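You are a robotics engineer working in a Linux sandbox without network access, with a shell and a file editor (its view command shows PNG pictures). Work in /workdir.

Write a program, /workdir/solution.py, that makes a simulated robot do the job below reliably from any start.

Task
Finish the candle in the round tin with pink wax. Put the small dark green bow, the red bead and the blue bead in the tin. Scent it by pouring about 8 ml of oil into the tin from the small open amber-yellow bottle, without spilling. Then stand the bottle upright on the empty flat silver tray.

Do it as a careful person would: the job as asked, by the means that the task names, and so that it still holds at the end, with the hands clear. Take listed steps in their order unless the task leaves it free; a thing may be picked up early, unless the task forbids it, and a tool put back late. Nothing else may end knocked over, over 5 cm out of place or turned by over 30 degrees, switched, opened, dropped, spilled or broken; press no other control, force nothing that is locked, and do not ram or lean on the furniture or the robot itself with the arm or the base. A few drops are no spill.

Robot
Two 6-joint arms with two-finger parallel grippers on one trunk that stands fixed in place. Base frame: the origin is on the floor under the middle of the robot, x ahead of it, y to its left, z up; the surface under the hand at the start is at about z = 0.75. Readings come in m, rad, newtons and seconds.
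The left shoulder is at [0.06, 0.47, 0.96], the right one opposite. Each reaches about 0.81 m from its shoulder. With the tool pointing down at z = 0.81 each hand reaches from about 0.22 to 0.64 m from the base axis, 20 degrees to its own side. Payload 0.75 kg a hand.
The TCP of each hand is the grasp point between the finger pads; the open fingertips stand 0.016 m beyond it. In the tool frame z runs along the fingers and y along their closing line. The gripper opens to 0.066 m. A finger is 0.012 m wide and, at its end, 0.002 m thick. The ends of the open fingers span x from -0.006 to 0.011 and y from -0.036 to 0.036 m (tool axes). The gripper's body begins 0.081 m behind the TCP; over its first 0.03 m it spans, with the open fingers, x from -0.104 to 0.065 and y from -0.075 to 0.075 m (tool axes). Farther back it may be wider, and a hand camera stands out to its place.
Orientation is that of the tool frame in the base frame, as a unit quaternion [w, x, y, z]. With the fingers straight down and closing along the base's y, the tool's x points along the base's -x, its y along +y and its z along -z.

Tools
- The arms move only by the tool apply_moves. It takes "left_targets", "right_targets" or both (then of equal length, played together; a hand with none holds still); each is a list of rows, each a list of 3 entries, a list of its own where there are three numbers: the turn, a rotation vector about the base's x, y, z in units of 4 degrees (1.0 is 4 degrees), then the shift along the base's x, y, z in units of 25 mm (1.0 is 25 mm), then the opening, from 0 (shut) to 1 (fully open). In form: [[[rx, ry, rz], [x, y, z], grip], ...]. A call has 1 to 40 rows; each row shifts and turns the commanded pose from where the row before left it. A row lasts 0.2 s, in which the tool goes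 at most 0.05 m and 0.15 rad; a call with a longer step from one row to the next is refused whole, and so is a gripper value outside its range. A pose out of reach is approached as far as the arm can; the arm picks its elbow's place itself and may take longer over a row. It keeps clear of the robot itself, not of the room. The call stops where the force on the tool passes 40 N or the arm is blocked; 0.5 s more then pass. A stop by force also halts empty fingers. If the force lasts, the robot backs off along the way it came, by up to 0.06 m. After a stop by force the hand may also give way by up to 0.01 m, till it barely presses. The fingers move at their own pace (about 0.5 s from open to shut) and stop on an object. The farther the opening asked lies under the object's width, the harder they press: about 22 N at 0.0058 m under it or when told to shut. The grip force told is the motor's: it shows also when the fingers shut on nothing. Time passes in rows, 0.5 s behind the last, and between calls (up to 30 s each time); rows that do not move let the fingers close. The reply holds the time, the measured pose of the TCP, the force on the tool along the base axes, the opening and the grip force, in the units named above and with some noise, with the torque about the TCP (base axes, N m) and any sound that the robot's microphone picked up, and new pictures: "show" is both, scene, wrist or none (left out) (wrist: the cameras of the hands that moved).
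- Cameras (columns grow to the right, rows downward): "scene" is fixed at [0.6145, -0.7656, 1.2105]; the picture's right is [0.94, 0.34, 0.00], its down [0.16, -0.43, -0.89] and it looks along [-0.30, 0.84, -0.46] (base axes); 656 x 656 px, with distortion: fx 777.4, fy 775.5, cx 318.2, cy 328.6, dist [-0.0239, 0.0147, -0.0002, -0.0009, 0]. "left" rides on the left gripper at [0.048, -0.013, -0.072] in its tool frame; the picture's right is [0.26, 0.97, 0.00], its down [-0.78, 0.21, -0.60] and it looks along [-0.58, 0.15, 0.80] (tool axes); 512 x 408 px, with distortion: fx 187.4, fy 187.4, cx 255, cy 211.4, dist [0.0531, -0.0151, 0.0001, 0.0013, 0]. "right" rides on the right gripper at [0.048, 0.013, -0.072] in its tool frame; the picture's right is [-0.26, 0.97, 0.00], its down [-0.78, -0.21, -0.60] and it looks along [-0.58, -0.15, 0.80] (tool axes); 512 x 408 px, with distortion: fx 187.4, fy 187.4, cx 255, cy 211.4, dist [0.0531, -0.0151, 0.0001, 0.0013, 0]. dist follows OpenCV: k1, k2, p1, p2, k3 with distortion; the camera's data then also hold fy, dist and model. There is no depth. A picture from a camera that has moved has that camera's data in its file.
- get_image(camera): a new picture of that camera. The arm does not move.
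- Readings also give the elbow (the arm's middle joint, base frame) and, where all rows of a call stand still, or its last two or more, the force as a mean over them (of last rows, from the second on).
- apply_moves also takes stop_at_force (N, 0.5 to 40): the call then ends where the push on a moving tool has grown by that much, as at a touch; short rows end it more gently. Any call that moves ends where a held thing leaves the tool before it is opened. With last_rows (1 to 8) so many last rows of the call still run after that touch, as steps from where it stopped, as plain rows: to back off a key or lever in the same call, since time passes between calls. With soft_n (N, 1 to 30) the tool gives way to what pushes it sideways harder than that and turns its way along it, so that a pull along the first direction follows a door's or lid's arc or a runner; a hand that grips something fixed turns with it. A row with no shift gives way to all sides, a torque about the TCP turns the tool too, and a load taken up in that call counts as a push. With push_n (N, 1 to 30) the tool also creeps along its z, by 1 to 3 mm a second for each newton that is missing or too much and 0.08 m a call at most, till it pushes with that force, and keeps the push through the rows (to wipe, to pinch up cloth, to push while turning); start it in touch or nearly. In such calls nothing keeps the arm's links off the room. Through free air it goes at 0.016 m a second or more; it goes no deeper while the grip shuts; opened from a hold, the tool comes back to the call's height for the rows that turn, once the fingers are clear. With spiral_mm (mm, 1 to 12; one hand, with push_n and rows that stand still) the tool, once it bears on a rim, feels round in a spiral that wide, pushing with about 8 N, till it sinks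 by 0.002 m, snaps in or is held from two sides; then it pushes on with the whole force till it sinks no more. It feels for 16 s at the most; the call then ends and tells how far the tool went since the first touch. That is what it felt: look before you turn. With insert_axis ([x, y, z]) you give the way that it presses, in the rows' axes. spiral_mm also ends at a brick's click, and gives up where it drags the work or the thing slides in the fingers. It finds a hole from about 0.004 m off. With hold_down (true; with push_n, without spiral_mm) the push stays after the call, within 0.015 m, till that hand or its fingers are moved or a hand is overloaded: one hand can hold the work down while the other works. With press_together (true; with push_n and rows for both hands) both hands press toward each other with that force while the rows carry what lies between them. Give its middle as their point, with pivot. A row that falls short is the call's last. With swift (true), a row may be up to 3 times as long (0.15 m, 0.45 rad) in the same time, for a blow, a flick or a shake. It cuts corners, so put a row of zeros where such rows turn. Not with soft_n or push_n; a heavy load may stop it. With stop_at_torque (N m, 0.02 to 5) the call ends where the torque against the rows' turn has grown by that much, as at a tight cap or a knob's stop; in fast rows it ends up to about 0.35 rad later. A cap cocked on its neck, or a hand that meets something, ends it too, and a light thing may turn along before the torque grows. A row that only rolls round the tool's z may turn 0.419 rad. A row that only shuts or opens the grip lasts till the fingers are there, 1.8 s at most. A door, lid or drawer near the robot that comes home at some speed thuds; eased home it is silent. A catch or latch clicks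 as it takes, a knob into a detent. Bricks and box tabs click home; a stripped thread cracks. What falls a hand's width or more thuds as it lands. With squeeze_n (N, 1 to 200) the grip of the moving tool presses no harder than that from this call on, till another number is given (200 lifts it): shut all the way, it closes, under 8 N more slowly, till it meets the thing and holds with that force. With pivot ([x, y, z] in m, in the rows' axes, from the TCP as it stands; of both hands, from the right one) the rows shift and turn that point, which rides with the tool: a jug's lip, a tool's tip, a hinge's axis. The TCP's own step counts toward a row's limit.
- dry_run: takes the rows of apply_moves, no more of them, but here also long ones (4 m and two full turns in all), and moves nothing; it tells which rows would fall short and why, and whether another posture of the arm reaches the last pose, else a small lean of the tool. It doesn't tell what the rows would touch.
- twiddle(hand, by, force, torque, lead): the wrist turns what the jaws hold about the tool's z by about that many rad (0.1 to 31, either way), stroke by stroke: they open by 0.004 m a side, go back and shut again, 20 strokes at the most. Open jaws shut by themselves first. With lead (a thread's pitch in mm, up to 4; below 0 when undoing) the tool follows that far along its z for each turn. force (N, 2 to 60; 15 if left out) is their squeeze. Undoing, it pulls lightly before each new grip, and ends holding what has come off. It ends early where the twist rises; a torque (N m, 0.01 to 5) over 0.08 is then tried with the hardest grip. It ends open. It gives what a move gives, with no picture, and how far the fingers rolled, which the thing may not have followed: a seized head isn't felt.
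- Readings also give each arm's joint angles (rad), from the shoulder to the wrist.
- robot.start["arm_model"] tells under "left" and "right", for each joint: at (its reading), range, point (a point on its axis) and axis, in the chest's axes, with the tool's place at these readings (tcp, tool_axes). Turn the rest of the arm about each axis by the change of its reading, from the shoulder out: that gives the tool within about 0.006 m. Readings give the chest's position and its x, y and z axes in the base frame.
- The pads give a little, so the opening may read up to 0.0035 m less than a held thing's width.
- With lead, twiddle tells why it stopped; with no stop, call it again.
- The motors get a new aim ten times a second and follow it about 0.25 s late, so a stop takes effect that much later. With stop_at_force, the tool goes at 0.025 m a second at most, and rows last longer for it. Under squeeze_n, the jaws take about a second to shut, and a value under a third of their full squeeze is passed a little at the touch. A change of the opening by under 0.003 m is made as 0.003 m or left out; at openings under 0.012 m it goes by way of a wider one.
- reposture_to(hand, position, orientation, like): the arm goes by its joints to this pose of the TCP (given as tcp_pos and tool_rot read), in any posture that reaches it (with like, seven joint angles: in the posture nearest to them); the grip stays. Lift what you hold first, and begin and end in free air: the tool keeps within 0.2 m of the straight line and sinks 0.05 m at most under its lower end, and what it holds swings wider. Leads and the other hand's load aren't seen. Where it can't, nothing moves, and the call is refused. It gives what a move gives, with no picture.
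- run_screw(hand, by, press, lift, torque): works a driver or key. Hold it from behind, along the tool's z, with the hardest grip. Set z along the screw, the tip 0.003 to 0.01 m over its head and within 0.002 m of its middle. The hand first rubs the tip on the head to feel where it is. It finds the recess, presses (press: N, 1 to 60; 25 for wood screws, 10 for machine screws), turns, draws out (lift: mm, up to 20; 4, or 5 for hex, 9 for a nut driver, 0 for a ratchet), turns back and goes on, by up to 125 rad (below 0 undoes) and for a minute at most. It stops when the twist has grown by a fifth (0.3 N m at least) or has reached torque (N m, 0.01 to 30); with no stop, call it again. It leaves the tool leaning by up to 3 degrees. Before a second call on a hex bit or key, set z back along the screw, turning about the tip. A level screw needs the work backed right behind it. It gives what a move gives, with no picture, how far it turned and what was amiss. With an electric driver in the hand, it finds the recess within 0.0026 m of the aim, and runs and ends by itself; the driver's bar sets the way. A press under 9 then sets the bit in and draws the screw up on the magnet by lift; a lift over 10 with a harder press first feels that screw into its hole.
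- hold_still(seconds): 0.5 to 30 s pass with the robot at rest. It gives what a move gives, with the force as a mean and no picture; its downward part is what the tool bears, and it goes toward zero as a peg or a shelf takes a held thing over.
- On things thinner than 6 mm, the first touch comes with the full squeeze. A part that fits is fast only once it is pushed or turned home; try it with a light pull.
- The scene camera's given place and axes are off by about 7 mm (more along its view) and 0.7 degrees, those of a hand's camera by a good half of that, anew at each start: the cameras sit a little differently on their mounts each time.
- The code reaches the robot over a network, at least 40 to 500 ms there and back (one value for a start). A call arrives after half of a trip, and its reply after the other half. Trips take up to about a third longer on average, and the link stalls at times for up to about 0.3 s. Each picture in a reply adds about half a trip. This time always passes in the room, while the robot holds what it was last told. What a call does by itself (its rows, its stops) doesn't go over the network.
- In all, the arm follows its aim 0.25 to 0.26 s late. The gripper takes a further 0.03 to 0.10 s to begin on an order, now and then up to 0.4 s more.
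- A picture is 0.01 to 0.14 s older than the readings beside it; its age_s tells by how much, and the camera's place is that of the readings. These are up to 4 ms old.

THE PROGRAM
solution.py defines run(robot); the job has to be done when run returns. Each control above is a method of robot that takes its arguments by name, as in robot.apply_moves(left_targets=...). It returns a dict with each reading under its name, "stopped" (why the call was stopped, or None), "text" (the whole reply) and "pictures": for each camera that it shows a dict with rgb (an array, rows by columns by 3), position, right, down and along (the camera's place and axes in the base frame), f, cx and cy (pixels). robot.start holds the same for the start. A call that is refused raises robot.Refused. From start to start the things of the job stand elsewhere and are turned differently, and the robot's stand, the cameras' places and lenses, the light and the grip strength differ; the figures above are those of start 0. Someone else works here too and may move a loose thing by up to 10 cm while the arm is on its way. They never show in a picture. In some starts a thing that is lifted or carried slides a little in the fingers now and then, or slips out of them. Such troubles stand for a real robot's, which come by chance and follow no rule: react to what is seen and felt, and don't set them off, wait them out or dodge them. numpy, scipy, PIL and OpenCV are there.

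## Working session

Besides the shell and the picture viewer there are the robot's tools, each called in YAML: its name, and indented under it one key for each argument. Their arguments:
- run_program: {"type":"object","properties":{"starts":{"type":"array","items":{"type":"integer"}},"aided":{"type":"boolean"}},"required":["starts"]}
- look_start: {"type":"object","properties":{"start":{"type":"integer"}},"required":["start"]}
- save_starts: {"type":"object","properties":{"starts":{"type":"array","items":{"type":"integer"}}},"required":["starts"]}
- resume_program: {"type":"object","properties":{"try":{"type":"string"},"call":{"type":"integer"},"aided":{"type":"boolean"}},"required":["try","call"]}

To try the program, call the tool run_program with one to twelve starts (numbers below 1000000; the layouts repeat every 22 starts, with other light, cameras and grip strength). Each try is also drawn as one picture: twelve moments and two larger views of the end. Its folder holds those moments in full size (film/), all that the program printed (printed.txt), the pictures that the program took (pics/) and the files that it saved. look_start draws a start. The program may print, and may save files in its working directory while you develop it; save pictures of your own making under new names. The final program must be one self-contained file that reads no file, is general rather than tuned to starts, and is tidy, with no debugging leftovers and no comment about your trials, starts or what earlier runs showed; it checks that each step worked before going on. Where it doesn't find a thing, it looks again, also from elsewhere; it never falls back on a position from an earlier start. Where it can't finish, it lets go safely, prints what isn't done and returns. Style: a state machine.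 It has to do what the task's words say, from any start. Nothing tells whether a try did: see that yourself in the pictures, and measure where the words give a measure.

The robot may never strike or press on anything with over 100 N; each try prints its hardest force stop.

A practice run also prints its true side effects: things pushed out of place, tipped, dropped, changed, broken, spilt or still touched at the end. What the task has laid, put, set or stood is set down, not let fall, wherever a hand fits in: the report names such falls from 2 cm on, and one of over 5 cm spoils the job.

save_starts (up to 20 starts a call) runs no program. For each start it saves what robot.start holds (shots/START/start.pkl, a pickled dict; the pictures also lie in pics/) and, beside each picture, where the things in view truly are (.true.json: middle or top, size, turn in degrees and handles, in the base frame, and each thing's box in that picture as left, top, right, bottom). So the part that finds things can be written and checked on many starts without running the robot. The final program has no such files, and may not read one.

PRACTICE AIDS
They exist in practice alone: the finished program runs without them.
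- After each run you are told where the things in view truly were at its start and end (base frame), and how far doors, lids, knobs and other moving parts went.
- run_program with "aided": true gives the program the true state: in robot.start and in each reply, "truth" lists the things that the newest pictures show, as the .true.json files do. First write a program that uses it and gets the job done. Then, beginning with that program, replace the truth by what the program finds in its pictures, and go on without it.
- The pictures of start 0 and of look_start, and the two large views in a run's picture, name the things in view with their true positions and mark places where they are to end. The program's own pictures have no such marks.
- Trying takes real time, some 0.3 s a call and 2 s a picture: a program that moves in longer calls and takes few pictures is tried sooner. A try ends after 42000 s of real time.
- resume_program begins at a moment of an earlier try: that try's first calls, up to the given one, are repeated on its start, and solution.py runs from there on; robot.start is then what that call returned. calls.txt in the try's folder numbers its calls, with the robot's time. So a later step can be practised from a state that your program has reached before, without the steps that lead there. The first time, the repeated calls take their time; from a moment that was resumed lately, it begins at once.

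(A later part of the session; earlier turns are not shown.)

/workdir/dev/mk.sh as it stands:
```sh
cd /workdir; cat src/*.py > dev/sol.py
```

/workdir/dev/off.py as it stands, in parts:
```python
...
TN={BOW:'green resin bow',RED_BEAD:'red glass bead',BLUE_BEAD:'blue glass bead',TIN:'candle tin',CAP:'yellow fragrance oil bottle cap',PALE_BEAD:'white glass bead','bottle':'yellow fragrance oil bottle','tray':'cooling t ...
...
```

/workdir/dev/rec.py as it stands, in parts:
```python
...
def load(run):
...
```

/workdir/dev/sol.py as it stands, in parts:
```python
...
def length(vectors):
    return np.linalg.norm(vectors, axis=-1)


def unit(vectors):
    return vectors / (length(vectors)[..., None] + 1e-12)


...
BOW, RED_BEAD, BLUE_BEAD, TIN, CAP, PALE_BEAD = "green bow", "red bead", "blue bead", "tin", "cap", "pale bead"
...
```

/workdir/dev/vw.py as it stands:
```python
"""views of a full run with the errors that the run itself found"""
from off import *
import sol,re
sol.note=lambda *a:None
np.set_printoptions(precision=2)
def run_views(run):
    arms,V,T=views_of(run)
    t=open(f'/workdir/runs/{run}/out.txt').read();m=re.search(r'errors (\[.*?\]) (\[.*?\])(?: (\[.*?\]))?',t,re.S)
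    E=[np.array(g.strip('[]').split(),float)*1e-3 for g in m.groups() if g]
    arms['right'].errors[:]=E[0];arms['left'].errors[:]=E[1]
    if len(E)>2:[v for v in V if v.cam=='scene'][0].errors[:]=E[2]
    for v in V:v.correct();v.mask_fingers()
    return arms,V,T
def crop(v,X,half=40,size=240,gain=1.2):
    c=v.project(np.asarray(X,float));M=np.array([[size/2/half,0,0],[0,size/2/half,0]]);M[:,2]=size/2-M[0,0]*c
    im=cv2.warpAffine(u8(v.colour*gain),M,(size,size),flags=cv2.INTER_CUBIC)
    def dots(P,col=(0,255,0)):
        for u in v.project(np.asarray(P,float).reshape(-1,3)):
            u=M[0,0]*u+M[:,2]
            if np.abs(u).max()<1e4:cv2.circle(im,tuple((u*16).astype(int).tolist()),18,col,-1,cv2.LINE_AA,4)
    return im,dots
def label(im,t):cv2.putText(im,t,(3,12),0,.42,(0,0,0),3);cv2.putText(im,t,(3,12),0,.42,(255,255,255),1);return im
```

```bash
cd /workdir; ls runs | tail -14; cat runs/029_start110/printed.txt; wc -l runs/029_start110/calls.txt; ls runs/029_start110/pics | wc -l; cat dev/dropviews.py; cat src/b_arm.py
```

```text
028_start97
028_start98
029_start100
029_start101
029_start102
029_start103
029_start104
029_start105
029_start106
029_start107
029_start108
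029_start109
029_start110
029_start99
drop: the red bead is not seen in the tin
approach: the red bead is out of reach
nip: the right arm does not reach there
recover: the right arm does not reach there
recover: the right arm does not reach there
recover: the right arm does not reach there
recover: the right arm does not reach there
recover: the right arm does not reach there
recover: the right arm does not reach there
recover: the right arm does not reach there
give_up: the right arm does not reach there
not done: the red bead is not in the tin
not done: the blue bead is not in the tin
not done: 0.0 ml of 8 ml of oil are poured
not done: the bottle does not stand on the tray
198 runs/029_start110/calls.txt
154
import sys,glob,os,json
from PIL import Image,ImageDraw
rows=[]
for d in sys.argv[1:]:
    fs=sorted(glob.glob(f'/workdir/runs/{d}/pics/*.png'))
    sc=[i for i,f in enumerate(fs) if 'scene' in f]
    i=sc[3] if len(sc)>3 else sc[-1]
    sel=[fs[i-1]]+fs[i+1:i+3]
    ims=[]
    for f in sel:
        im=Image.open(f).convert('RGB')
        im=im.crop((130,70,400,330)).resize((540,520),Image.LANCZOS) if 'scene' not in f else im.resize((540,520))
        ImageDraw.Draw(im).text((4,4),d+' '+os.path.basename(f),fill=(0,255,255))
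        ims.append(im)
    rows.append(ims)
W=Image.new('RGB',(540*3,520*len(rows)))
for r,ims in enumerate(rows):
    for c,im in enumerate(ims): W.paste(im,(540*c,520*r))
W.save('/workdir/viz/drop.png')
# ---------------------------------------------------------------------------------------------
# Arms

UPPER_ARM, FOREARM, HAND = np.array([0.0596, 0.0, 0.3]), 0.3, 0.1997
JOINT_LOW = np.array([-2.9, -1.5, 0.8, -2.9, 0.22, -2.9])      # clear of stops and singular postures
JOINT_HIGH = np.array([2.9, 1.18, 2.95, 2.9, 2.1, 2.9])
SLACK = np.array([2.5, 18, 9, 5, 5, 7]) * 1e-3                  # how far a joint trails its aim
FULL_OPENING = 0.066


class Arm:
    """One arm. A posture is six true joint angles; `errors` holds what the readings lack."""

    def __init__(self, robot, side):
        self.robot, self.side = robot, side
        self.mirror = 1 if side == "right" else -1
        self.errors = np.zeros(15)      # joint offsets, shift of the shoulder, turn and shift of the camera
        self.mount = np.zeros(3)        # that last shift as the fingertips show it
        self.opening = FULL_OPENING
        self.read(robot.start)
        place, axes = self.pose
        if length(turn_of(axes @ tool_axes(0, 0).T)) < 0.03:
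            axes = tool_axes(0, 0)      # it has been told to point straight down and only sags
        self.aim, self.play = self.solve(place, axes), np.zeros(6)

    def joints_in(self, reply):
        m = self.mirror
        return np.array(reply[self.side + "_joint angles"])[[0, 1, 3, 4, 5, 6]] * [m, 1, 1, m, 1, m]

    def read(self, reply):
        self.reading = self.joints_in(reply)
        self.width = reply[self.side + "_gripper_width"]

    @property
    def shoulder(self):
        return np.array([0.06, -0.47 * self.mirror, 0.96]) + self.errors[6:9]

    @property
    def posture(self):
        return self.reading + self.errors[:6]

    @property
    def pose(self):
        return self.forward(self.posture)

    def links(self, q):
        """Elbow, wrist and tool axes of postures."""
        axes = rot(2, q[..., 0]) @ rot(1, q[..., 1])
        elbow = self.shoulder + axes @ UPPER_ARM
        axes = axes @ rot(1, q[..., 2])
        wrist = elbow + FOREARM * axes[..., 2]
        return elbow, wrist, axes @ rot(2, q[..., 3]) @ rot(1, q[..., 4]) @ rot(2, q[..., 5])

    def forward(self, q):
        _, wrist, axes = self.links(q)
        return wrist + HAND * axes[..., 2], axes

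    def solve(self, place, axes):
        """Postures for tool poses, within the joints' ranges or not."""
        x, y, z = np.moveaxis(place - HAND * axes[..., 2] - self.shoulder, -1, 0)
        upper, kink = length(UPPER_ARM), math.atan2(UPPER_ARM[0], UPPER_ARM[2])
        cosine = (x * x + y * y + z * z - upper ** 2 - FOREARM ** 2) / (2 * upper * FOREARM)
        bend = np.arccos(np.clip(cosine, -1, 1))
        waist = np.arctan2(y, x)
        pitch = np.arctan2(np.hypot(x, y), z) - np.arctan2(FOREARM * np.sin(bend), upper + FOREARM * np.cos(bend))
        w = np.swapaxes(rot(2, waist) @ rot(1, pitch + bend), -1, -2) @ axes
        return np.stack([waist, pitch - kink, bend + kink, np.arctan2(w[..., 1, 2], w[..., 0, 2]),
                         np.arccos(np.clip(w[..., 2, 2], -1, 1)), np.arctan2(w[..., 2, 1], -w[..., 2, 0])], -1)

    def inverse(self, place, axes):
        """Postures for tool poses; NaN where there is none."""
        q = self.solve(place, axes)
        return np.where(((q > JOINT_LOW) & (q < JOINT_HIGH)).all(-1, keepdims=True), q, np.nan)

    def way(self, start, goal):
        """Postures between two: with the tool on a straight line where it can be, else with the joints."""
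        places, axes = self.forward(np.array([start, goal]))
        swing = turn_of(axes[1] @ axes[0].T)
        share = np.linspace(0, 1, 3 + int(max(length(places[1] - places[0]) / 0.01, np.abs(goal - start).max() / 0.06)))[1:-1, None]
        between = self.inverse(places[0] + share * (places[1] - places[0]), turn(share * swing) @ axes[0])
        path = np.vstack([start, between, goal])
        return path if np.abs(np.diff(path, axis=0)).max() < 0.25 else np.linspace(start, goal, len(path))

    def posture_at(self, place, axes):
        posture = self.inverse(place, axes)
        if np.isnan(posture).any():
            raise Trouble(f"the {self.side} arm does not reach there")
        return posture

    def slide(self, place, axes, speed=0.06):
        """Move straight to a pose near by."""
        self.follow(self.way(self.posture, self.posture_at(place, axes)), speed)

    def follow(self, path, speed=0.15, spin=0.45, **options):
        """Move through postures, leading each joint by its slack."""
        steps = np.maximum(length(np.diff(self.forward(path)[0], axis=0)) / speed,
                           np.abs(np.diff(path, axis=0)).sum(1) / 2 / spin)
        steps = np.maximum(steps, np.abs(np.diff(path, axis=0)).max(1) / spin)
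        clock = np.r_[0, np.cumsum(steps + 1e-9)]
        times = np.linspace(0, clock[-1], 2 + int(clock[-1] / 0.2))
        postures = np.stack([np.interp(times, clock, joint) for joint in path.T], -1)
        sag, lead, aims = self.aim - self.play - self.posture, self.play, []
        for before, after in zip(postures, postures[1:]):
            lead = np.clip(lead + SLACK * (after - before) / 0.001, -SLACK, SLACK)
            aims.append(after + sag + lead)
        self.send(aims, **options)

    def settle(self, place, axes, within=0.0015, tries=4):
        """Close in on a pose near by; returns the distance left."""
        for _ in range(tries):
            now, now_axes = self.pose
            goal = self.inverse(place, now_axes if length(turn_of(axes @ now_axes.T)) < 0.02 else axes)
            if length(place - now) < within or np.isnan(goal).any():
                break
            gap = goal - self.posture
            worth = np.abs(gap) > np.array([1, 1, 1.5, 4, 3, 6]) * 1e-3
            self.send([self.aim + np.where(worth, 0.85 * gap + np.sign(gap) * SLACK - self.play, -self.play / 2)])
        return length(place - self.pose[0])

    def touch(self, place, axes):
        """Lower the tool to a pose where it meets something, and take the push off again."""
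        sag = self.aim - self.play - self.posture
        self.slide(place - 0.002 * UP, axes, 0.025)
        self.send([self.posture + sag - self.play / 2])
        self.play = np.clip(self.aim - sag - self.posture, -SLACK, SLACK)

    def roll(self, angle, spin):
        """Turn the last joint alone."""
        self.send(self.aim + np.outer(np.linspace(0, angle, 2 + int(abs(angle) / spin / 0.2))[1:], np.eye(6)[5]))

    def wait(self, seconds):
        self.send([self.aim] * round(seconds / 0.2))

    def grip(self, opening, **options):
        self.opening = opening
        self.send([self.aim] * 4, **options)

    def send(self, aims, **options):
        """Give the motors these aims, a row each."""
        aims = np.vstack([self.aim, aims])
        places, axes = self.forward(aims)
        turns = turn_of(axes[1:] @ np.swapaxes(axes[:-1], 1, 2))
        rows = []
        for swing, shift in zip(turns, np.diff(places, axis=0)):
            parts = 1 + int(max(length(swing) / 0.145, length(shift) / 0.048))
            rows += [[(np.degrees(swing) / 4 / parts).tolist(), (shift / 0.025 / parts).tolist(),
                      self.opening / FULL_OPENING]] * parts
        before = self.reading
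        for first in range(0, len(rows), 40):
            reply = self.robot.apply_moves(**{self.side + "_targets": rows[first:first + 40]}, **options)
            self.read(reply)
            if reply["stopped"]:
                self.aim, self.play = self.reading.copy(), np.zeros(6)
                raise Trouble(f"the {self.side} arm stopped: {reply['stopped']}")
        moved = self.reading - before
        self.play = np.clip(self.play + aims[-1] - self.aim - moved, -SLACK, SLACK)
        self.play = np.where(np.abs(moved) > 0.015, np.sign(aims[-1] - aims[max(-4, -len(aims))]) * SLACK, self.play)
        self.aim = aims[-1]
```

View /workdir/runs/029_start110/film.png

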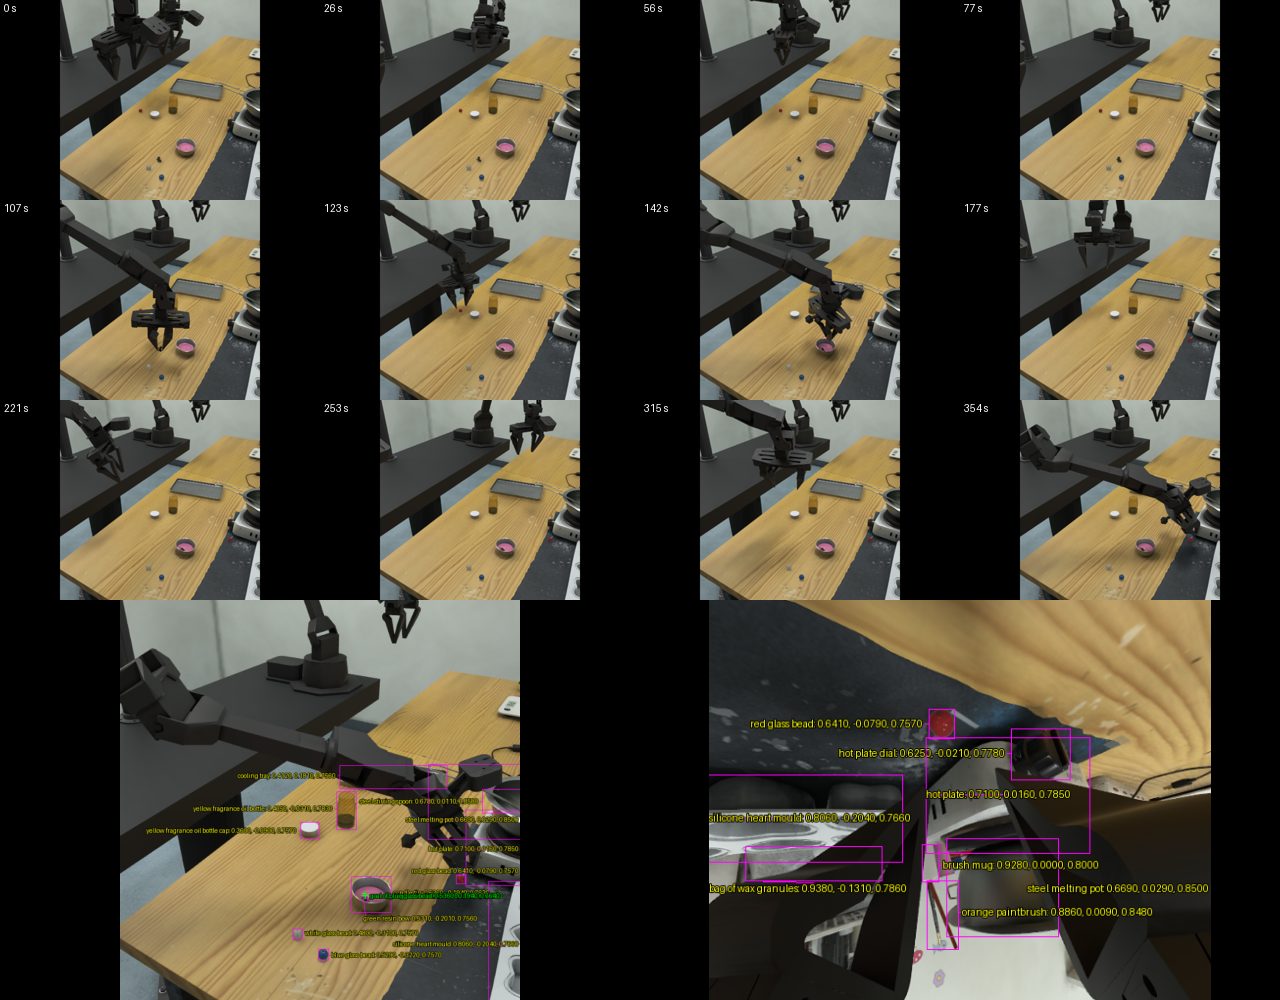

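```bash
cd /workdir; sed -n 60,110p runs/029_start110/calls.txt | cut -c1-200; ls runs/029_start110/pics | sed -n 36,70p | tr '\n' ' '; cat dev/use.sh; cat dev/hist.py
```

```text
60 111.4 s apply_moves
61 112.5 s apply_moves
62 113.9 s apply_moves
63 115.3 s apply_moves
64 117.0 s apply_moves
65 117.1 s get_image
66 117.2 s get_image
67 121.0 s apply_moves
68 121.1 s get_image
69 122.6 s apply_moves
70 123.5 s apply_moves
71 124.3 s apply_moves
72 125.1 s apply_moves
73 125.9 s apply_moves
74 126.0 s get_image
75 127.1 s apply_moves
76 128.0 s apply_moves
77 128.1 s get_image
78 129.4 s apply_moves
79 130.2 s apply_moves
80 132.4 s apply_moves
81 133.9 s apply_moves
82 134.0 s get_image
83 138.8 s apply_moves
84 138.9 s get_image
85 139.8 s apply_moves
86 140.7 s apply_moves
87 141.5 s apply_moves
88 142.3 s apply_moves
89 143.4 s apply_moves
90 144.2 s apply_moves
91 145.9 s apply_moves
92 147.3 s apply_moves
93 148.9 s apply_moves
94 149.0 s get_image
95 150.3 s apply_moves
96 151.8 s apply_moves
97 153.6 s apply_moves
98 158.4 s apply_moves
99 162.7 s apply_moves
100 162.8 s get_image
101 164.5 s apply_moves
102 164.6 s get_image
103 167.7 s apply_moves
104 167.8 s get_image
105 170.1 s apply_moves
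106 170.2 s get_image
107 173.2 s apply_moves
108 173.3 s get_image
109 176.8 s apply_moves
110 176.9 s get_image
040_right.png 043_right.json 043_right.png 046_right.json 046_right.png 048_right.json 048_right.png 051_scene.json 051_scene.png 052_scene.json 052_scene.png 055_right.json 055_right.png 061_right.json 061_right.png 065_right.json 065_right.png 071_scene.json 071_scene.png 073_right.json 073_right.png 080_right.json 080_right.png 081_scene.json 081_scene.png 083_right.json 083_right.png 090_right.json 090_right.png 093_right.json 093_right.png 099_scene.json 099_scene.png 101_right.json 101_right.png # usage: sh use.sh [config text]
cd /workdir; sh dev/mk.sh; python3 - "$1" <<'P'
import sys
open('/workdir/solution.py','w').write(open('/workdir/dev/wrapper.py').read().replace('#CONFIG',sys.argv[1]))
P
"""true motion of things through an aided run"""
from vw import *
run=sys.argv[1];L=load(run);last={}
for i,e in enumerate(L):
    for t in e['r'].get('truth') or []:
        k=[k for k,n in TN.items() if n==t['name']]
        if k and k[0] in sys.argv[2].split(','):
            c=np.array(t['centre']);k=k[0]
            if k not in last or length(c-last[k])>.0015:print(i,e['tag'],k,c*1e3,t.get('tilt'));last[k]=c
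```

```bash
cd /workdir; cp solution.py dev/fallback_029.py; cat > solution.py <<'EOF'
import numpy as np
def show(tag, r):
    out=[]
    for t in r.get('truth') or []:
        if any(k in t['name'] for k in ('red glass','resin bow','candle tin')):
            out.append((t['name'][:9], np.round(np.array(t['centre'])*1e3,1).tolist(), t.get('tilt')))
    print(tag, round(r['t'],2), np.round(np.array(r['right_tcp_pos'])*1e3,1), r['right_gripper_width'], out)
def run(robot):
    r=robot.get_image(camera='right'); print([t for t in r['truth'] if 'red glass' in t['name'] or 'tin' in t['name'][-3:] or 'bow' in t['name']])
    w=robot.start['right_gripper_width']
    print(robot.start['right_tool_rot'])
    z=[[0,0,0],[0,0,0]]
    r=robot.apply_moves(right_targets=[z+[0]],show='both'); show('before',r)
    r=robot.apply_moves(right_targets=[z+[(w+0.006)/0.066]],show='both'); show('open',r)
    for i in range(3):
        r=robot.apply_moves(right_targets=[z+[(w+0.006)/0.066]],show='both'); show('wait',r)
EOF
```

```text
(no output)
```

resume_program:
  try: "029_start110"
  call: 90
  aided: true

```text
start 110: the program ran to its end; ended at 149 s after 6 calls; force stops 0; side effects: none; picture: runs/030_start110/film.png
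truly, at the start (base frame, m): green resin bow middle [0.487, -0.269, 0.752], turned -42.0 degrees; candle tin middle [0.537, -0.193, 0.763], turned 66.0 degrees; red glass bead middle [0.297, -0.093, 0.757], turned 19.0 degrees; blue glass bead middle [0.529, -0.322, 0.757], turned 5.0 degrees; yellow fragrance oil bottle middle [0.405, -0.031, 0.783], turned -56.0 degrees; cooling tray middle [0.412, 0.181, 0.756], turned 101.0 degrees; yellow fragrance oil bottle cap middle [0.36, -0.09, 0.757], turned -90.0 degrees; white glass bead middle [0.48, -0.31, 0.757], turned -90.0 degrees; hot plate dial middle [0.625, -0.021, 0.778], turned to 0.0 degrees (shut 0.0, open 243.0); steel stirring spoon middle [0.678, 0.011, 0.858], turned 28.0 degrees; steel melting pot middle [0.669, 0.029, 0.85], turned -97.0 degrees; tweezers leaf middle [0.655, -0.4, 0.755], turned to -0.0 degrees (shut 6.0, open 0.0); steel tweezers middle [0.668, -0.408, 0.754], turned 1.0 degrees; hot plate middle [0.71, 0.016, 0.785], turned -91.0 degrees; blue socket button middle [0.676, 0.242, 0.781], slid to -0.0 (shut 0.0, open 0.003); hot plate plug middle [0.712, 0.22, 0.791], turned -95.0 degrees
truly, at the end (base frame, m): green resin bow middle [0.532, -0.201, 0.756], turned -31.0 degrees; candle tin middle [0.536, -0.194, 0.763], turned 65.0 degrees; red glass bead middle [0.542, -0.186, 0.761], turned -88.0 degrees; blue glass bead middle [0.529, -0.322, 0.757], turned 5.0 degrees; yellow fragrance oil bottle middle [0.405, -0.031, 0.783], turned -56.0 degrees; cooling tray middle [0.412, 0.181, 0.756], turned 101.0 degrees; white glass bead middle [0.48, -0.31, 0.757], turned -90.0 degrees; hot plate dial middle [0.625, -0.021, 0.778], turned to 0.0 degrees (shut 0.0, open 243.0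); yellow fragrance oil bottle cap middle [0.36, -0.09, 0.757], turned -90.0 degrees; steel stirring spoon middle [0.678, 0.011, 0.858], turned 28.0 degrees; hot plate middle [0.71, 0.016, 0.785], turned -91.0 degrees; silicone heart mould middle [0.806, -0.204, 0.766], turned -86.0 degrees; steel melting pot middle [0.669, 0.029, 0.85], turned -97.0 degrees; yellow glass bead middle [0.825, -0.391, 0.756], turned -70.0 degrees; green glass bead middle [0.813, -0.413, 0.756], turned -10.0 degrees; purple glass bead middle [0.828, -0.426, 0.756], turned 50.0 degrees
truly, parts that move: hot plate dial turns from 0 (shut) to 243 (open) degrees: 0 at the start, 0 to 0 on the way, 0 at the end; tweezers leaf turns from 6 (shut) to 0 (open) degrees: -0 at the start, -0 to -0 on the way, -0 at the end; blue socket button slides from 0 (shut) to 3 (open) mm: -0 at the start, -0 to -0 on the way, -0 at the end; kitchen scale tare button slides from 0 (shut) to 2 (open) mm: -0 at the start, -0 to -0 on the way, -0 at the end
[{'name': 'green resin bow', 'centre': [0.531, -0.201, 0.757], 'size': [0.02, 0.012, 0.005], 'yaw': -31.0, 'tilt': 2, 'foot_top_z': [0.754, 0.759]}, {'name': 'candle tin', 'centre': [0.536, -0.194, 0.763], 'size': [0.058, 0.056, 0.026], 'yaw': 65.0, 'tilt': 0, 'foot_top_z': [0.75, 0.776]}, {'name': 'red glass bead', 'centre': [0.54, -0.188, 0.775], 'size': [0.014, 0.013, 0.013], 'yaw': -71.0, 'tilt': 11, 'foot_top_z': [0.766, 0.783]}]
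[0.077, -0.546, 0.834, 0.01]
before 145.3 [ 541.  -180.5  782.7] 0.0125 [('green res', [531.0, -201.0, 757.0], 2), ('candle ti', [536.0, -194.0, 763.0], 0), ('red glass', [540.0, -188.0, 774.0], 11)]
open 146.4 [ 540.8 -179.9  782.4] 0.0185 [('green res', [531.0, -201.0, 757.0], 0), ('candle ti', [536.0, -194.0, 763.0], 0), ('red glass', [543.0, -184.0, 761.0], 27)]
wait 147.4 [ 540.7 -179.8  782.2] 0.0185 [('green res', [532.0, -201.0, 756.0], 0), ('candle ti', [536.0, -194.0, 763.0], 0), ('red glass', [543.0, -185.0, 761.0], 32)]
wait 148.3 [ 540.6 -179.8  782.1] 0.0185 [('green res', [532.0, -201.0, 756.0], 0), ('candle ti', [536.0, -194.0, 763.0], 0), ('red glass', [542.0, -186.0, 761.0], 33)]
wait 149.3 [ 540.5 -179.7  781.9] 0.0185 [('green res', [532.0, -201.0, 756.0], 0), ('candle ti', [536.0, -194.0, 763.0], 0), ('red glass', [542.0, -186.0, 761.0], 33)]
```

```bash
cd /workdir; cat > solution.py <<'EOF'
import numpy as np
def show(tag, r):
    out=[]
    for t in r.get('truth') or []:
        if any(k in t['name'] for k in ('red glass','resin bow','candle tin')):
            out.append((t['name'][:9], np.round(np.array(t['centre'])*1e3,1).tolist(), t.get('tilt')))
    print(tag, r.get('t'), out)
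def run(robot):
    print(robot.start['text'][:600])
    for c in ('right','scene','scene','scene'):
        show(c, robot.get_image(camera=c))
EOF
```

```text
(no output)
```

resume_program:
  try: "029_start110"
  call: 91
  aided: true

```text
start 110: the program ran to its end; ended at 147 s after 4 calls; force stops 0; side effects: none; picture: runs/031_start110/film.png
truly, at the start (base frame, m): green resin bow middle [0.487, -0.269, 0.752], turned -42.0 degrees; candle tin middle [0.537, -0.193, 0.763], turned 66.0 degrees; red glass bead middle [0.297, -0.093, 0.757], turned 19.0 degrees; blue glass bead middle [0.529, -0.322, 0.757], turned 5.0 degrees; yellow fragrance oil bottle middle [0.405, -0.031, 0.783], turned -56.0 degrees; cooling tray middle [0.412, 0.181, 0.756], turned 101.0 degrees; yellow fragrance oil bottle cap middle [0.36, -0.09, 0.757], turned -90.0 degrees; white glass bead middle [0.48, -0.31, 0.757], turned -90.0 degrees; hot plate dial middle [0.625, -0.021, 0.778], turned to 0.0 degrees (shut 0.0, open 243.0); steel stirring spoon middle [0.678, 0.011, 0.858], turned 28.0 degrees; steel melting pot middle [0.669, 0.029, 0.85], turned -97.0 degrees; tweezers leaf middle [0.655, -0.4, 0.755], turned to -0.0 degrees (shut 6.0, open 0.0); steel tweezers middle [0.668, -0.408, 0.754], turned 1.0 degrees; hot plate middle [0.71, 0.016, 0.785], turned -91.0 degrees; blue socket button middle [0.676, 0.242, 0.781], slid to -0.0 (shut 0.0, open 0.003); hot plate plug middle [0.712, 0.22, 0.791], turned -95.0 degrees
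truly, at the end (base frame, m): green resin bow middle [0.531, -0.201, 0.756], turned -31.0 degrees; candle tin middle [0.536, -0.194, 0.763], turned 65.0 degrees; red glass bead middle [0.641, -0.078, 0.757], turned -6.0 degrees; blue glass bead middle [0.529, -0.322, 0.757], turned 5.0 degrees; yellow fragrance oil bottle middle [0.405, -0.031, 0.783], turned -56.0 degrees; cooling tray middle [0.412, 0.181, 0.756], turned 101.0 degrees; white glass bead middle [0.48, -0.31, 0.757], turned -90.0 degrees; hot plate dial middle [0.625, -0.021, 0.778], turned to 0.0 degrees (shut 0.0, open 243.0); yellow fragrance oil bottle cap middle [0.36, -0.09, 0.757], turned -90.0 degrees; steel stirring spoon middle [0.678, 0.011, 0.858], turned 28.0 degrees; hot plate middle [0.71, 0.016, 0.785], turned -91.0 degrees; silicone heart mould middle [0.806, -0.204, 0.766], turned -86.0 degrees; steel melting pot middle [0.669, 0.029, 0.85], turned -97.0 degrees; tissue roll middle [0.933, -0.255, 0.797], turned -90.0 degrees; bag of wax granules middle [0.938, -0.131, 0.786]; orange paintbrush middle [0.886, 0.009, 0.848], turned -99.0 degrees
truly, parts that move: hot plate dial turns from 0 (shut) to 243 (open) degrees: 0 at the start, 0 to 0 on the way, 0 at the end; tweezers leaf turns from 6 (shut) to 0 (open) degrees: -0 at the start, -0 to -0 on the way, -0 at the end; blue socket button slides from 0 (shut) to 3 (open) mm: -0 at the start, -0 to -0 on the way, -0 at the end
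t: 145.9
left_tcp_pos: [0.2938, 0.4522, 1.004]
left_tool_rot: [0.018, -0.001, 1.0, 0.0]
left_ft_force: [-0.2, 0.6, -0.4]
left_mean force: [0.58, 0.05, -0.11]
left_ft_torque: [0.01, -0.02, -0.01]
left_gripper_width: 0.066
left_grasp_force: 0.0
left_joint angles: [0.079, -0.419, 0.0, 2.171, -0.003, 1.354, 0.08]
left_elbow: [-0.0069, 0.4749, 1.2581]
right_tcp_pos: [0.5401, -0.1801, 0.7815]
right_tool_rot: [0.075, -0.546, 0.834, 0.01]
right_ft_force: [0.4, -0.3, 3.6]
right_mean force: [-3.41, -3.09, 3.58]
right_ft_torque: [-0.12, 0.28, 0.03]
right_gripper_width: 0.0185
right_grasp_force: 0.1
right
right None [('green res', [531.0, -201.0, 756.0], 0), ('candle ti', [536.0, -194.0, 763.0], 0), ('red glass', [647.0, -71.0, 757.0], 82)]
scene None [('green res', [531.0, -201.0, 756.0], 0), ('candle ti', [536.0, -194.0, 763.0], 0), ('red glass', [643.0, -75.0, 757.0], 65)]
scene None [('green res', [531.0, -201.0, 756.0], 0), ('candle ti', [536.0, -194.0, 763.0], 0), ('red glass', [641.0, -78.0, 757.0], 67)]
scene None [('green res', [531.0, -201.0, 756.0], 0), ('candle ti', [536.0, -194.0, 763.0], 0), ('red glass', [641.0, -80.0, 757.0], 78)]
```

```bash
cd /workdir; cp dev/fallback_029.py solution.py; cat dev/bowrest.py; cat dev/vw.py | head -40; cat src/g_room.py; grep -n "WAX_LEVEL\|TIN_RADIUS\|TIN_" src/*.py | head -20
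```

```text
from vw import *
import sys
def loadlite(run):
    o=[];f=open(f'/workdir/runs/{run}/log.pkl','rb')
    while True:
        try:e=pickle.load(f)
        except Exception:break
        if not isinstance(e,dict):return []
        e['r']['pictures']=list(e['r']['pictures']);o.append(e)
    return o
for d in sorted(glob.glob('/workdir/runs/%s_*'%sys.argv[1])):
    if not os.path.exists(d+'/log.pkl'):continue
    run=os.path.basename(d);L=loadlite(run)
    idx=[i for i,e in enumerate(L) if e['tag']=='drop:green bow']
    if not idx:continue
    def rel(e):
        t={t['name']:t for t in e['r'].get('truth') or []}
        b,n=t.get(TN[BOW]),t.get(TN[TIN])
        if not(b and n):return None
        o=(np.array(b['centre'])-[*n['centre'][:2],.75])*1e3
        return 'r %4.1f z %4.1f tilt %3d rad %3d'%(length(o[:2]),o[2],b['tilt'],abs((b['yaw']-np.degrees(math.atan2(o[1],o[0]))+90)%180-90))
    op=[i for i in idx if L[i]['name']=='apply_moves' and max(L[i]['r']['left_grasp_force'],L[i]['r']['right_grasp_force'])<3]
    if not op:continue
    i=op[0]
    last=[rel(e) for e in L[i:] if rel(e)]
    print(run,'|',rel(L[i-1]),'|',rel(L[i]),'|',rel(L[idx[-1]]),'|',last[-1] if last else None)
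"""views of a full run with the errors that the run itself found"""
from off import *
import sol,re
sol.note=lambda *a:None
np.set_printoptions(precision=2)
def run_views(run):
    arms,V,T=views_of(run)
    t=open(f'/workdir/runs/{run}/out.txt').read();m=re.search(r'errors (\[.*?\]) (\[.*?\])(?: (\[.*?\]))?',t,re.S)
    E=[np.array(g.strip('[]').split(),float)*1e-3 for g in m.groups() if g]
    arms['right'].errors[:]=E[0];arms['left'].errors[:]=E[1]
    if len(E)>2:[v for v in V if v.cam=='scene'][0].errors[:]=E[2]
    for v in V:v.correct();v.mask_fingers()
    return arms,V,T
def crop(v,X,half=40,size=240,gain=1.2):
    c=v.project(np.asarray(X,float));M=np.array([[size/2/half,0,0],[0,size/2/half,0]]);M[:,2]=size/2-M[0,0]*c
    im=cv2.warpAffine(u8(v.colour*gain),M,(size,size),flags=cv2.INTER_CUBIC)
    def dots(P,col=(0,255,0)):
        for u in v.project(np.asarray(P,float).reshape(-1,3)):
            u=M[0,0]*u+M[:,2]
            if np.abs(u).max()<1e4:cv2.circle(im,tuple((u*16).astype(int).tolist()),18,col,-1,cv2.LINE_AA,4)
    return im,dots
def label(im,t):cv2.putText(im,t,(3,12),0,.42,(0,0,0),3);cv2.putText(im,t,(3,12),0,.42,(255,255,255),1);return im
# ---------------------------------------------------------------------------------------------
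# What stands where, and ways past it

BENCH, POT = "bench", "pot"
MARGIN = 0.02       # the gap kept where there is room for it


# Points on the hand in the tool frame: finger rail, camera, motor housing; and on one finger.
HAND_SHELL = np.vstack(
    [lattice((-32, 0, 32), range(-75, 76, 25), (-81, -110)), lattice((40, 66), (-35, 0, 35), (-66, -100))]
    + [lattice([x], (-27, 0, 27), [z]) for x, z in ((-60, -85), (-84, -95), (-108, -105), (-128, -125), (-110, -150), (-60, -150))])
FINGER_SHELL = np.vstack([lattice(xs, (0, thick), [z]) for z, xs, thick in (
    (16, (-1, 9), 2), (8, (-4, 11), 6), (0, (-7, 12), 9), (-15, (-14, 14), 18), (-30, (-20, 17), 26),
    (-45, (-27, 20), 30), (-60, (-32, 22), 32))])
LINK_RADIUS = 0.04


def hand_shell(opening):
    finger = FINGER_SHELL + [0, opening / 2, 0]
    return np.vstack([HAND_SHELL, finger, finger * [1, -1, 1]])


def solid(place, top, radius=0.0, half=(0, 0), heading=0.0, bottom=0.0, hollow=False):
    """An upright prism whose plan is a rectangle grown by `radius`; if hollow, only its wall."""
    return (*place[:2], heading, *half, radius, bottom, top, hollow)


class Room:
    """The places of the things' feet and their headings, and the checks of postures against them."""

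    def __init__(self):
        self.places, self.headings = {}, {}
        self.in_tin = {}        # the trinkets there, each with its offset from the tin's middle
        self.random = np.random.default_rng(0)
        self.whim = np.zeros(3)     # a liking for some headings, so that a step that has failed is tried another way

    def solids(self, but):
        known = {name: place for name, place in self.places.items() if name not in but}
        found = [solid((0, 0), 0.85, half=(0.19, 1))]       # the robot's own stand
        if BENCH not in but:
            found.append(solid((0, 0), TABLE, half=(2, 2)))
        for name, place in known.items():
            if name == TIN:
                found.append(solid(place, TABLE + TIN_HEIGHT, TIN_RADIUS - 0.001, hollow=True))
            elif name == BOTTLE:
                found.append(solid(place, place[2] + BOTTLE_HEIGHT, BOTTLE_RADIUS))
            elif name == TRAY:
                found.append(solid(place, TABLE + TRAY_HEIGHT, half=TRAY_HALF, heading=self.headings[TRAY]))
            elif name == POT:       # with its hot plate, its handle, and the clutter behind and beside it
                heading = self.headings[POT]
                found += [solid(place, TABLE + 0.15, 0.105),
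                          solid(place + level(heading) * HANDLE_END / 2, HANDLE_LEVEL + 0.01, 0.018,
                                (HANDLE_END / 2 - 0.018, 0), heading, HANDLE_LEVEL - 0.008),
                          solid(place + [0.48, 0, 0], TABLE + 0.1, half=(0.5, 1)),
                          solid(place + [0, 0.4, 0], TABLE + 0.04, half=(0.08, 0.26))]
            else:
                found.append(solid(place, place[2] + KINDS[name].height, KINDS[name].radius))
        return np.array(found, np.float32).T

    def gaps(self, arm, postures, shell, but=()):
        """The gap between the arm and each solid, for each posture; `shell` is the hand with its load."""
        elbow, wrist, axes = arm.links(postures)
        tcp = wrist + HAND * axes[..., 2]
        links = [wrist + share * (end - wrist) for end, shares in ((tcp, (0.15, 0.3)), (elbow, np.arange(0, 1, 0.12))) for share in shares]
        points = np.concatenate([tcp[:, None] + shell @ np.swapaxes(axes, 1, 2), np.stack(links, 1)], 1)
        px, py, pz = np.moveaxis(points, -1, 0).astype(np.float32)[..., None]
        x, y, heading, half_x, half_y, radius, bottom, top, hollow = self.solids(but)
        along = np.abs((px - x) * np.cos(heading) + (py - y) * np.sin(heading)) - half_x
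        aside = np.abs((py - y) * np.cos(heading) - (px - x) * np.sin(heading)) - half_y
        flat = np.hypot(along.clip(0), aside.clip(0)) + np.maximum(along, aside).clip(None, 0) - radius
        flat, high = np.where(hollow > 0, np.abs(flat), flat), np.maximum(pz - top, bottom - pz)
        gaps = np.hypot(flat.clip(0), high.clip(0)) + np.maximum(flat, high).clip(None, 0)
        gaps[:, len(shell):] -= LINK_RADIUS
        return gaps.min(1)

    def rate(self, arm, places, axes, shell, but=()):
        """How roomy and easy each row of tool poses is: 1 at best, -inf where it can't be done."""
        postures = arm.inverse(places, axes)
        possible = np.flatnonzero(np.abs(np.diff(postures, axis=1)).max((1, 2)) < 0.7)
        scores = np.full(len(places), -np.inf)
        for part in np.array_split(possible, 1 + len(possible) // 50) if len(possible) else ():
            q = postures[part]
            gap = self.gaps(arm, q.reshape(-1, 6), shell, but).reshape(len(part), -1).min(1)
            strain = ((1 - np.minimum(q - JOINT_LOW, JOINT_HIGH - q) / 0.3).clip(0) ** 2).sum(-1).max(-1)
            scores[part] = np.where(gap > 0.001, np.sqrt(gap.clip(0, MARGIN) / MARGIN) - 0.5 * strain, -np.inf)
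        return scores

    def route(self, arm, goal, shell, rise, upright=None):
        """Postures from the arm's own to `goal`, with gaps that widen away from both ends if they can.

        Trees of ways grow from both ends till they meet. Detours go up to `rise` high; `upright` is a tool axis to keep so."""
        ends = np.array([arm.posture, goal])
        end_gaps = self.gaps(arm, ends, shell) - 0.003
        places, axes = arm.forward(ends)
        swing = turn_of(axes[1] @ axes[0].T)

        def clear(path):
            track, track_axes = arm.forward(path)
            if upright is not None and (track_axes @ upright)[:, 2].min() < math.cos(0.5):
                return False
            wanted = (end_gaps + widening * length(track[:, None] - places)[..., None]).min(1).clip(None, MARGIN)
            return (self.gaps(arm, path, shell) >= wanted).all()

        def grown(tree, stop):
            for path in (tree[0], *sorted(tree[1:], key=lambda path: length(path[-1] - stop))[:2]):
                onward = arm.way(path[-1], stop)
                if clear(onward):
                    tree.append(np.vstack([path, onward[1:]]))
                    return tree[-1]
            return None

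        for widening, widths in ((0.2, np.linspace(0, 0.5, 300)), (0, np.linspace(0, 1.2, 900))):
            if clear(arm.way(*ends)):
                return arm.way(*ends)
            trees = [ends[:1]], [ends[1:]]
            for wide in widths ** 0.7:
                share = np.clip(self.random.uniform(-0.2, 1.2), 0, 1)
                detour = self.random.normal(0, 0.15 * wide, 3) * [1, 1, 0] + rise * min(1, 4 * wide) * self.random.uniform(0.3, 1) * UP
                stop = arm.inverse(places[0] + share * (places[1] - places[0]) + detour,
                                   rot(2, self.random.normal(0, wide)) @ turn(share * swing) @ axes[0])
                if not np.isnan(stop).any():
                    there, back = grown(trees[0], stop), grown(trees[1], stop)
                    if there is not None and back is not None:
                        return np.vstack([there, back[-2::-1]])
        raise Trouble(f"there is no free way for the {arm.side} arm")


src/f_large.py:9:TIN_RADIUS, TIN_HEIGHT, WAX_RADIUS, WAX_LEVEL = 0.028, 0.026, 0.0255, TABLE + 0.014
src/f_large.py:113:    return feet[:, None] + TIN_RADIUS * level(np.linspace(2 * math.pi, 0, 33)) + TIN_HEIGHT * UP
src/f_large.py:147:    points = points[length(points) < WAX_RADIUS - 0.002] + [*tin[:2], WAX_LEVEL]
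src/g_room.py:44:                found.append(solid(place, TABLE + TIN_HEIGHT, TIN_RADIUS - 0.001, hollow=True))
src/i_plan.py:10:DROP_HEIGHT = WAX_LEVEL + 0.008         # of the fingertips as they let a trinket go
src/j_job.py:258:            if name in room.in_tin or self.locate(name, views) and length(room.places[name] - room.places[TIN]) > TIN_RADIUS:
```

```bash
cd /workdir/dev; cat > relstat.py <<'EOF'
"""true place of trinkets at release, against the tin and against the fingers"""
from vw import *
import sys
def loadlite(run):
    o=[];f=open(f'/workdir/runs/{run}/log.pkl','rb')
    while True:
        try:e=pickle.load(f)
        except Exception:break
        if not isinstance(e,dict):return []
        e['r']['pictures']=list(e['r']['pictures']);o.append(e)
    return o
for d in sorted(glob.glob('/workdir/runs/%s_*'%sys.argv[1])):
    if not os.path.exists(d+'/log.pkl'):continue
    run=os.path.basename(d);L=loadlite(run)
    for name in (BOW,RED_BEAD,BLUE_BEAD):
        idx=[i for i,e in enumerate(L) if e['tag']=='drop:'+name]
        op=[i for i in idx if L[i]['name']=='apply_moves' and max(L[i]['r']['left_grasp_force'],L[i]['r']['right_grasp_force'])<3]
        if not op:continue
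        i=op[0];e=L[i-1];r=e['r'];side='left' if r['left_grasp_force']>3 else 'right'
        def rel(e):
            t={t['name']:t for t in e['r'].get('truth') or []}
            b,n=t.get(TN[name]),t.get(TN[TIN])
            if not(b and n):return None
            return (np.array(b['centre'])-[*n['centre'][:2],.75])*1e3
        o,o2=rel(e),rel(L[i])
        if o is None:continue
        q=r[side+'_tool_rot'];R=Rotation.from_quat([*q[1:],q[0]]).as_matrix()
        y=unit(R[:,1]*[1,1,0]);x=np.cross(y,[0,0,-1])
        print(run,name[:4],side[0],'lean %2d'%np.degrees(math.acos(-R[2,2])),'x %5.1f y %5.1f r %4.1f z %4.1f'%(o@x,o@y,length(o[:2]),o[2]),'-> r %.0f'%length(o2[:2]) if o2 is not None else '')
EOF
python3 relstat.py 028; ls ../runs | cut -c1-3 | uniq -c | tr '\n' ';'
```

```text
028_start78 gree r lean 16 x   5.9 y  10.5 r 12.0 z 20.0 -> r 11
028_start78 red  r lean 16 x  -4.1 y   1.1 r  4.2 z 23.0 -> r 7
028_start78 blue r lean 16 x  10.5 y  -5.8 r 12.0 z 23.0 -> r 12
028_start83 gree r lean 19 x  -3.5 y  10.9 r 11.4 z 22.0 -> r 13
028_start83 red  r lean 19 x  -3.8 y  -4.2 r  5.7 z 28.0 -> r 15
028_start83 blue r lean 18 x  10.3 y   2.8 r 10.6 z 27.0 -> r 11
028_start87 gree r lean  9 x   1.2 y   9.8 r  9.8 z 25.0 -> r 11
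028_start87 red  r lean  8 x  13.0 y  -1.2 r 13.0 z 27.0 -> r 13
028_start87 blue r lean 20 x  -7.0 y  -1.9 r  7.3 z 27.0 -> r 8
028_start90 gree r lean 30 x  -0.1 y -10.8 r 10.8 z 27.0 -> r 11
028_start90 red  r lean 37 x  -6.3 y   0.8 r  6.3 z 28.0 -> r 14
028_start90 blue r lean 29 x  14.5 y   7.1 r 16.1 z 26.0 -> r 15
028_start91 gree r lean  8 x   4.3 y -10.3 r 11.2 z 21.0 -> r 10
028_start91 red  r lean 21 x  -3.9 y   1.4 r  4.1 z 24.0 -> r 11
028_start91 blue r lean 23 x  -6.3 y  -0.8 r  6.3 z 25.0 -> r 11
028_start92 gree r lean 29 x  -0.1 y -12.1 r 12.1 z 22.0 -> r 12
028_start92 red  r lean 31 x  -6.6 y   1.1 r  6.7 z 28.0 -> r 11
028_start92 blue r lean 29 x   8.7 y   5.0 r 10.0 z 28.0 -> r 9
028_start93 gree r lean 17 x  -1.6 y  -9.1 r  9.2 z 24.0 -> r 9
028_start93 red  r lean 28 x  -5.9 y  -2.5 r  6.4 z 26.0 -> r 12
028_start93 blue r lean 29 x  -7.9 y   6.5 r 10.2 z 29.0 -> r 12
028_start94 gree r lean  1 x   0.2 y -10.3 r 10.3 z 21.0 -> r 13
028_start94 red  r lean  9 x  -8.5 y  -1.1 r  8.6 z 27.0 -> r 9
028_start94 blue r lean 11 x  -8.0 y  -1.2 r  8.1 z 28.0 -> r 14
      1 003;      2 004;      1 005;      1 006;      1 007;     12 008;      2 009;      2 010;      1 011;      2 012;      6 013;      1 014;      8 015;      1 016;      8 017;     12 018;      8 019;     12 020;     12 021;      2 022;      1 023;      1 024;      2 025;      1 026;      1 027;     12 028;     12 029;      1 030;      1 031;Traceback (most recent call last):
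  File "/workdir/dev/relstat.py", line 19, in <module>
    i=op[0];e=L[i-1];r=e['r'];side='left' if r['left_grasp_force']>3 else 'right'
                                             ~^^^^^^^^^^^^^^^^^^^^
KeyError: 'left_grasp_force'
```

```bash
cd /workdir/dev; grep -n "DROP_HEIGHT\|def plan_drop" -A0 fallback_021.py; sed -n '/^def plan_drop/,/^def plan_stand/p' fallback_021.py; sed -n '/    def drop/,/    def pour/p' fallback_021.py; sed -i "s/i=op\[0\];e=L\[i-1\]/i=op[0];e=[e for e in L[:i] if e['name']=='apply_moves'][-1]/" relstat.py; python3 relstat.py 028 | tail -12; grep -l "not seen in the tin" ../runs/*/printed.txt ../runs/*/out.txt 2>/dev/null
```

```text
982:def plan_drop(room, arm, name):
def plan_drop(room, arm, name):
    """A plan to let a trinket go just over the wax, away from those that lie in it."""
    spots = [*room.places[TIN][:2], WAX_LEVEL + 0.008] + (0.005 + KINDS[name].radius / 2) * level(np.arange(8) * math.pi / 4)
    gaps = [length((spots - room.places[TIN] - offset)[:, :2]) - KINDS[other].radius for other, offset in room.in_tin.items()]
    return plan_set(room, arm, name, None, spots, np.min(gaps + [np.full(len(spots), 0.015)], axis=0) / 0.02 - 0.75)


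def plan_stand(room, arm, hold):
    def drop(self):
        """Carry the trinket to the tin, put it in and see that it lies there."""
        room, name = self.room, self.target
        for _ in range(MOST_LOOKS):
            plan, tin = plan_drop(room, self.arm, name), room.places[TIN]
            if not plan:
                return self.hand_over
            self.may_be_sunk = name == BOW
            self.travel(plan.place + 0.02 * UP, plan.axes)
            self.check_hold()
            if self.shift_of(TIN) < 0.008:
                break
        else:
            raise Trouble("the tin does not stay in place")
        place = plan.place + room.places[TIN] - tin
        self.reach(place + 0.02 * UP, plan.axes, 0.002)
        self.reach(place, plan.axes, 0.003)
        self.check_hold()
        self.open_hand(self.arm.width + 0.007)
        self.arm.slide(place + 0.045 * UP, plan.axes)
        self.open_hand()
        self.look_into_tin(self.look(self.arm), [name, *room.in_tin])
        if name not in room.in_tin:
            raise Trouble(f"the {name} is not seen in the tin")
        return self.choose

    def pour(self):
028_start95 gree r lean  9 x -75.4 y 116.9 r 139.1 z 44.0 -> r 62
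028_start95 red  r lean 30 x  -2.8 y   6.5 r  7.1 z 29.0 -> r 8
028_start95 blue r lean 31 x  -5.8 y  -0.1 r  5.8 z 29.0 -> r 15
028_start96 gree r lean  8 x   1.3 y -12.1 r 12.2 z 20.0 -> r 12
028_start96 red  r lean 20 x  -8.0 y   0.5 r  8.1 z 26.0 -> r 12
028_start96 blue r lean 18 x  -6.9 y   1.4 r  7.1 z 26.0 -> r 11
028_start97 gree r lean  1 x   4.5 y  10.1 r 11.0 z 23.0 -> r 11
028_start97 red  r lean  8 x  -7.0 y  -0.1 r  7.0 z 28.0 -> r 140
028_start97 blue r lean  9 x  -9.4 y   0.2 r  9.4 z 26.0 -> r 8
028_start98 gree r lean  2 x  -4.0 y -10.0 r 10.8 z 21.0 -> r 9
028_start98 red  r lean  9 x -10.3 y  -0.1 r 10.3 z 25.0 -> r 12
028_start98 blue r lean 11 x  -4.5 y   0.3 r  4.5 z 28.0 -> r 6
../runs/015_start53/printed.txt
../runs/019_start61/printed.txt
../runs/020_start66/printed.txt
../runs/020_start67/printed.txt
../runs/021_start78/printed.txt
../runs/021_start81/printed.txt
../runs/021_start83/printed.txt
../runs/021_start87/printed.txt
../runs/028_start97/printed.txt
../runs/029_start110/printed.txt
../runs/015_start53/out.txt
../runs/019_start61/out.txt
../runs/020_start66/out.txt
../runs/020_start67/out.txt
../runs/028_start97/out.txt
```

```bash
cd /workdir/dev; python3 - <<'EOF'
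import pickle,glob
f=sorted(glob.glob('/workdir/shots/*/start.pkl'))[0]
s=pickle.load(open(f,'rb'))
m=s['arm_model']['right']
print(type(m), m.keys() if isinstance(m,dict) else len(m))
for j in (m['joints'] if 'joints' in m else m): print(j)
EOF
cd ..; ls runs/029_start101/pics | grep png | tr '\n' ' '; echo; ls runs/029_start103/pics | grep png | tr '\n' ' '; sed -n '/^def find_small/,/^$/p' src/d_blobs.py
```

```text
<class 'dict'> dict_keys(['at', 'range', 'point', 'axis', 'slides', 'tcp', 'tool_axes'])
at
range
point
axis
slides
tcp
tool_axes
000_left.png 000_right.png 000_scene.png 003_left.png 006_left.png 008_left.png 011_left.png 013_left.png 016_left.png 019_left.png 021_left.png 025_right.png 028_right.png 030_right.png 033_right.png 035_right.png 038_right.png 040_right.png 043_right.png 046_right.png 048_right.png 051_scene.png 052_scene.png 054_right.png 057_right.png 059_right.png 064_right.png 070_right.png 071_scene.png 078_left.png 081_left.png 083_left.png 085_left.png 088_left.png 090_left.png 093_left.png 095_left.png 099_right.png 101_right.png 104_right.png 106_right.png 108_right.png 111_right.png 113_right.png 115_right.png 118_right.png 120_right.png 122_scene.png 123_scene.png 125_right.png 127_right.png 129_right.png 130_scene.png 137_left.png 139_left.png 141_left.png 143_left.png 145_left.png 148_left.png 150_left.png 152_left.png 156_right.png 158_right.png 160_right.png 163_right.png 165_right.png 167_right.png 169_right.png 172_right.png 174_right.png 176_right.png 178_scene.png 179_scene.png 181_right.png 183_right.png 188_right.png 193_scene.png 195_right.png 205_right.png 206_scene.png 208_right.png 212_right.png 214_right.png 219_scene.png 221_right.png 226_right.png 227_scene.png 229_right.png 233_right.png 238_right.png 243_scene.png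 245_right.png 252_right.png 253_scene.png 255_right.png 258_right.png 264_right.png 272_right.png 273_scene.png 275_right.png 276_right.png 278_right.png 279_right.png 280_right.png 289_right.png 290_right.png 291_right.png 298_right.png 299_right.png 301_right.png 302_scene.png 308_right.png 311_right.png 312_scene.png 
000_left.png 000_right.png 000_scene.png 004_left.png 006_left.png 009_left.png 011_left.png 014_left.png 016_left.png 019_left.png 022_left.png 026_right.png 029_right.png 031_right.png 034_right.png 036_right.png 039_right.png 041_right.png 044_right.png 047_right.png 049_right.png 052_scene.png 053_scene.png 056_right.png 058_right.png 062_right.png 075_left.png 077_left.png 080_left.png 082_left.png 084_left.png 087_left.png 089_left.png 092_left.png 096_right.png 098_right.png 100_right.png 103_right.png 105_right.png 107_right.png 110_right.png 112_right.png 115_right.png 117_right.png 119_scene.png 120_scene.png 122_right.png 124_right.png 131_right.png 142_left.png 144_left.png 147_left.png 149_left.png 151_left.png 153_left.png 156_left.png 158_left.png 162_right.png 164_right.png 166_right.png 168_right.png 170_right.png 173_right.png 175_right.png 177_right.png 179_right.png 182_right.png 184_scene.png 185_scene.png 187_right.png 189_right.png 192_right.png 201_scene.png 203_right.png 211_right.png 212_scene.png 214_right.png 219_right.png 223_right.png 228_scene.png 230_right.png 237_right.png 238_scene.png 240_right.png 245_right.png 251_right.png 256_scene.png 258_right.png 267_right.png 268_scene.png 271_left.png 277_left.png 280_left.png 288_left.png 289_scene.png 291_left.png 292_left.png 300_scene.png 302_left.png 305_left.png 308_left.png 315_left.png 316_scene.png 318_left.png 319_left.png 320_left.png 329_left.png 330_left.png 332_left.png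 333_left.png 339_left.png 340_left.png 342_left.png 345_left.png 346_left.png 356_left.png 357_left.png 360_left.png 361_scene.png 367_left.png 369_left.png 370_scene.png def find_small(name, views, near, within):
    """The nearest camera's sighting of a small thing, or None. In a single view, `near` is where it is expected."""
    alone = len(views) == 1
```

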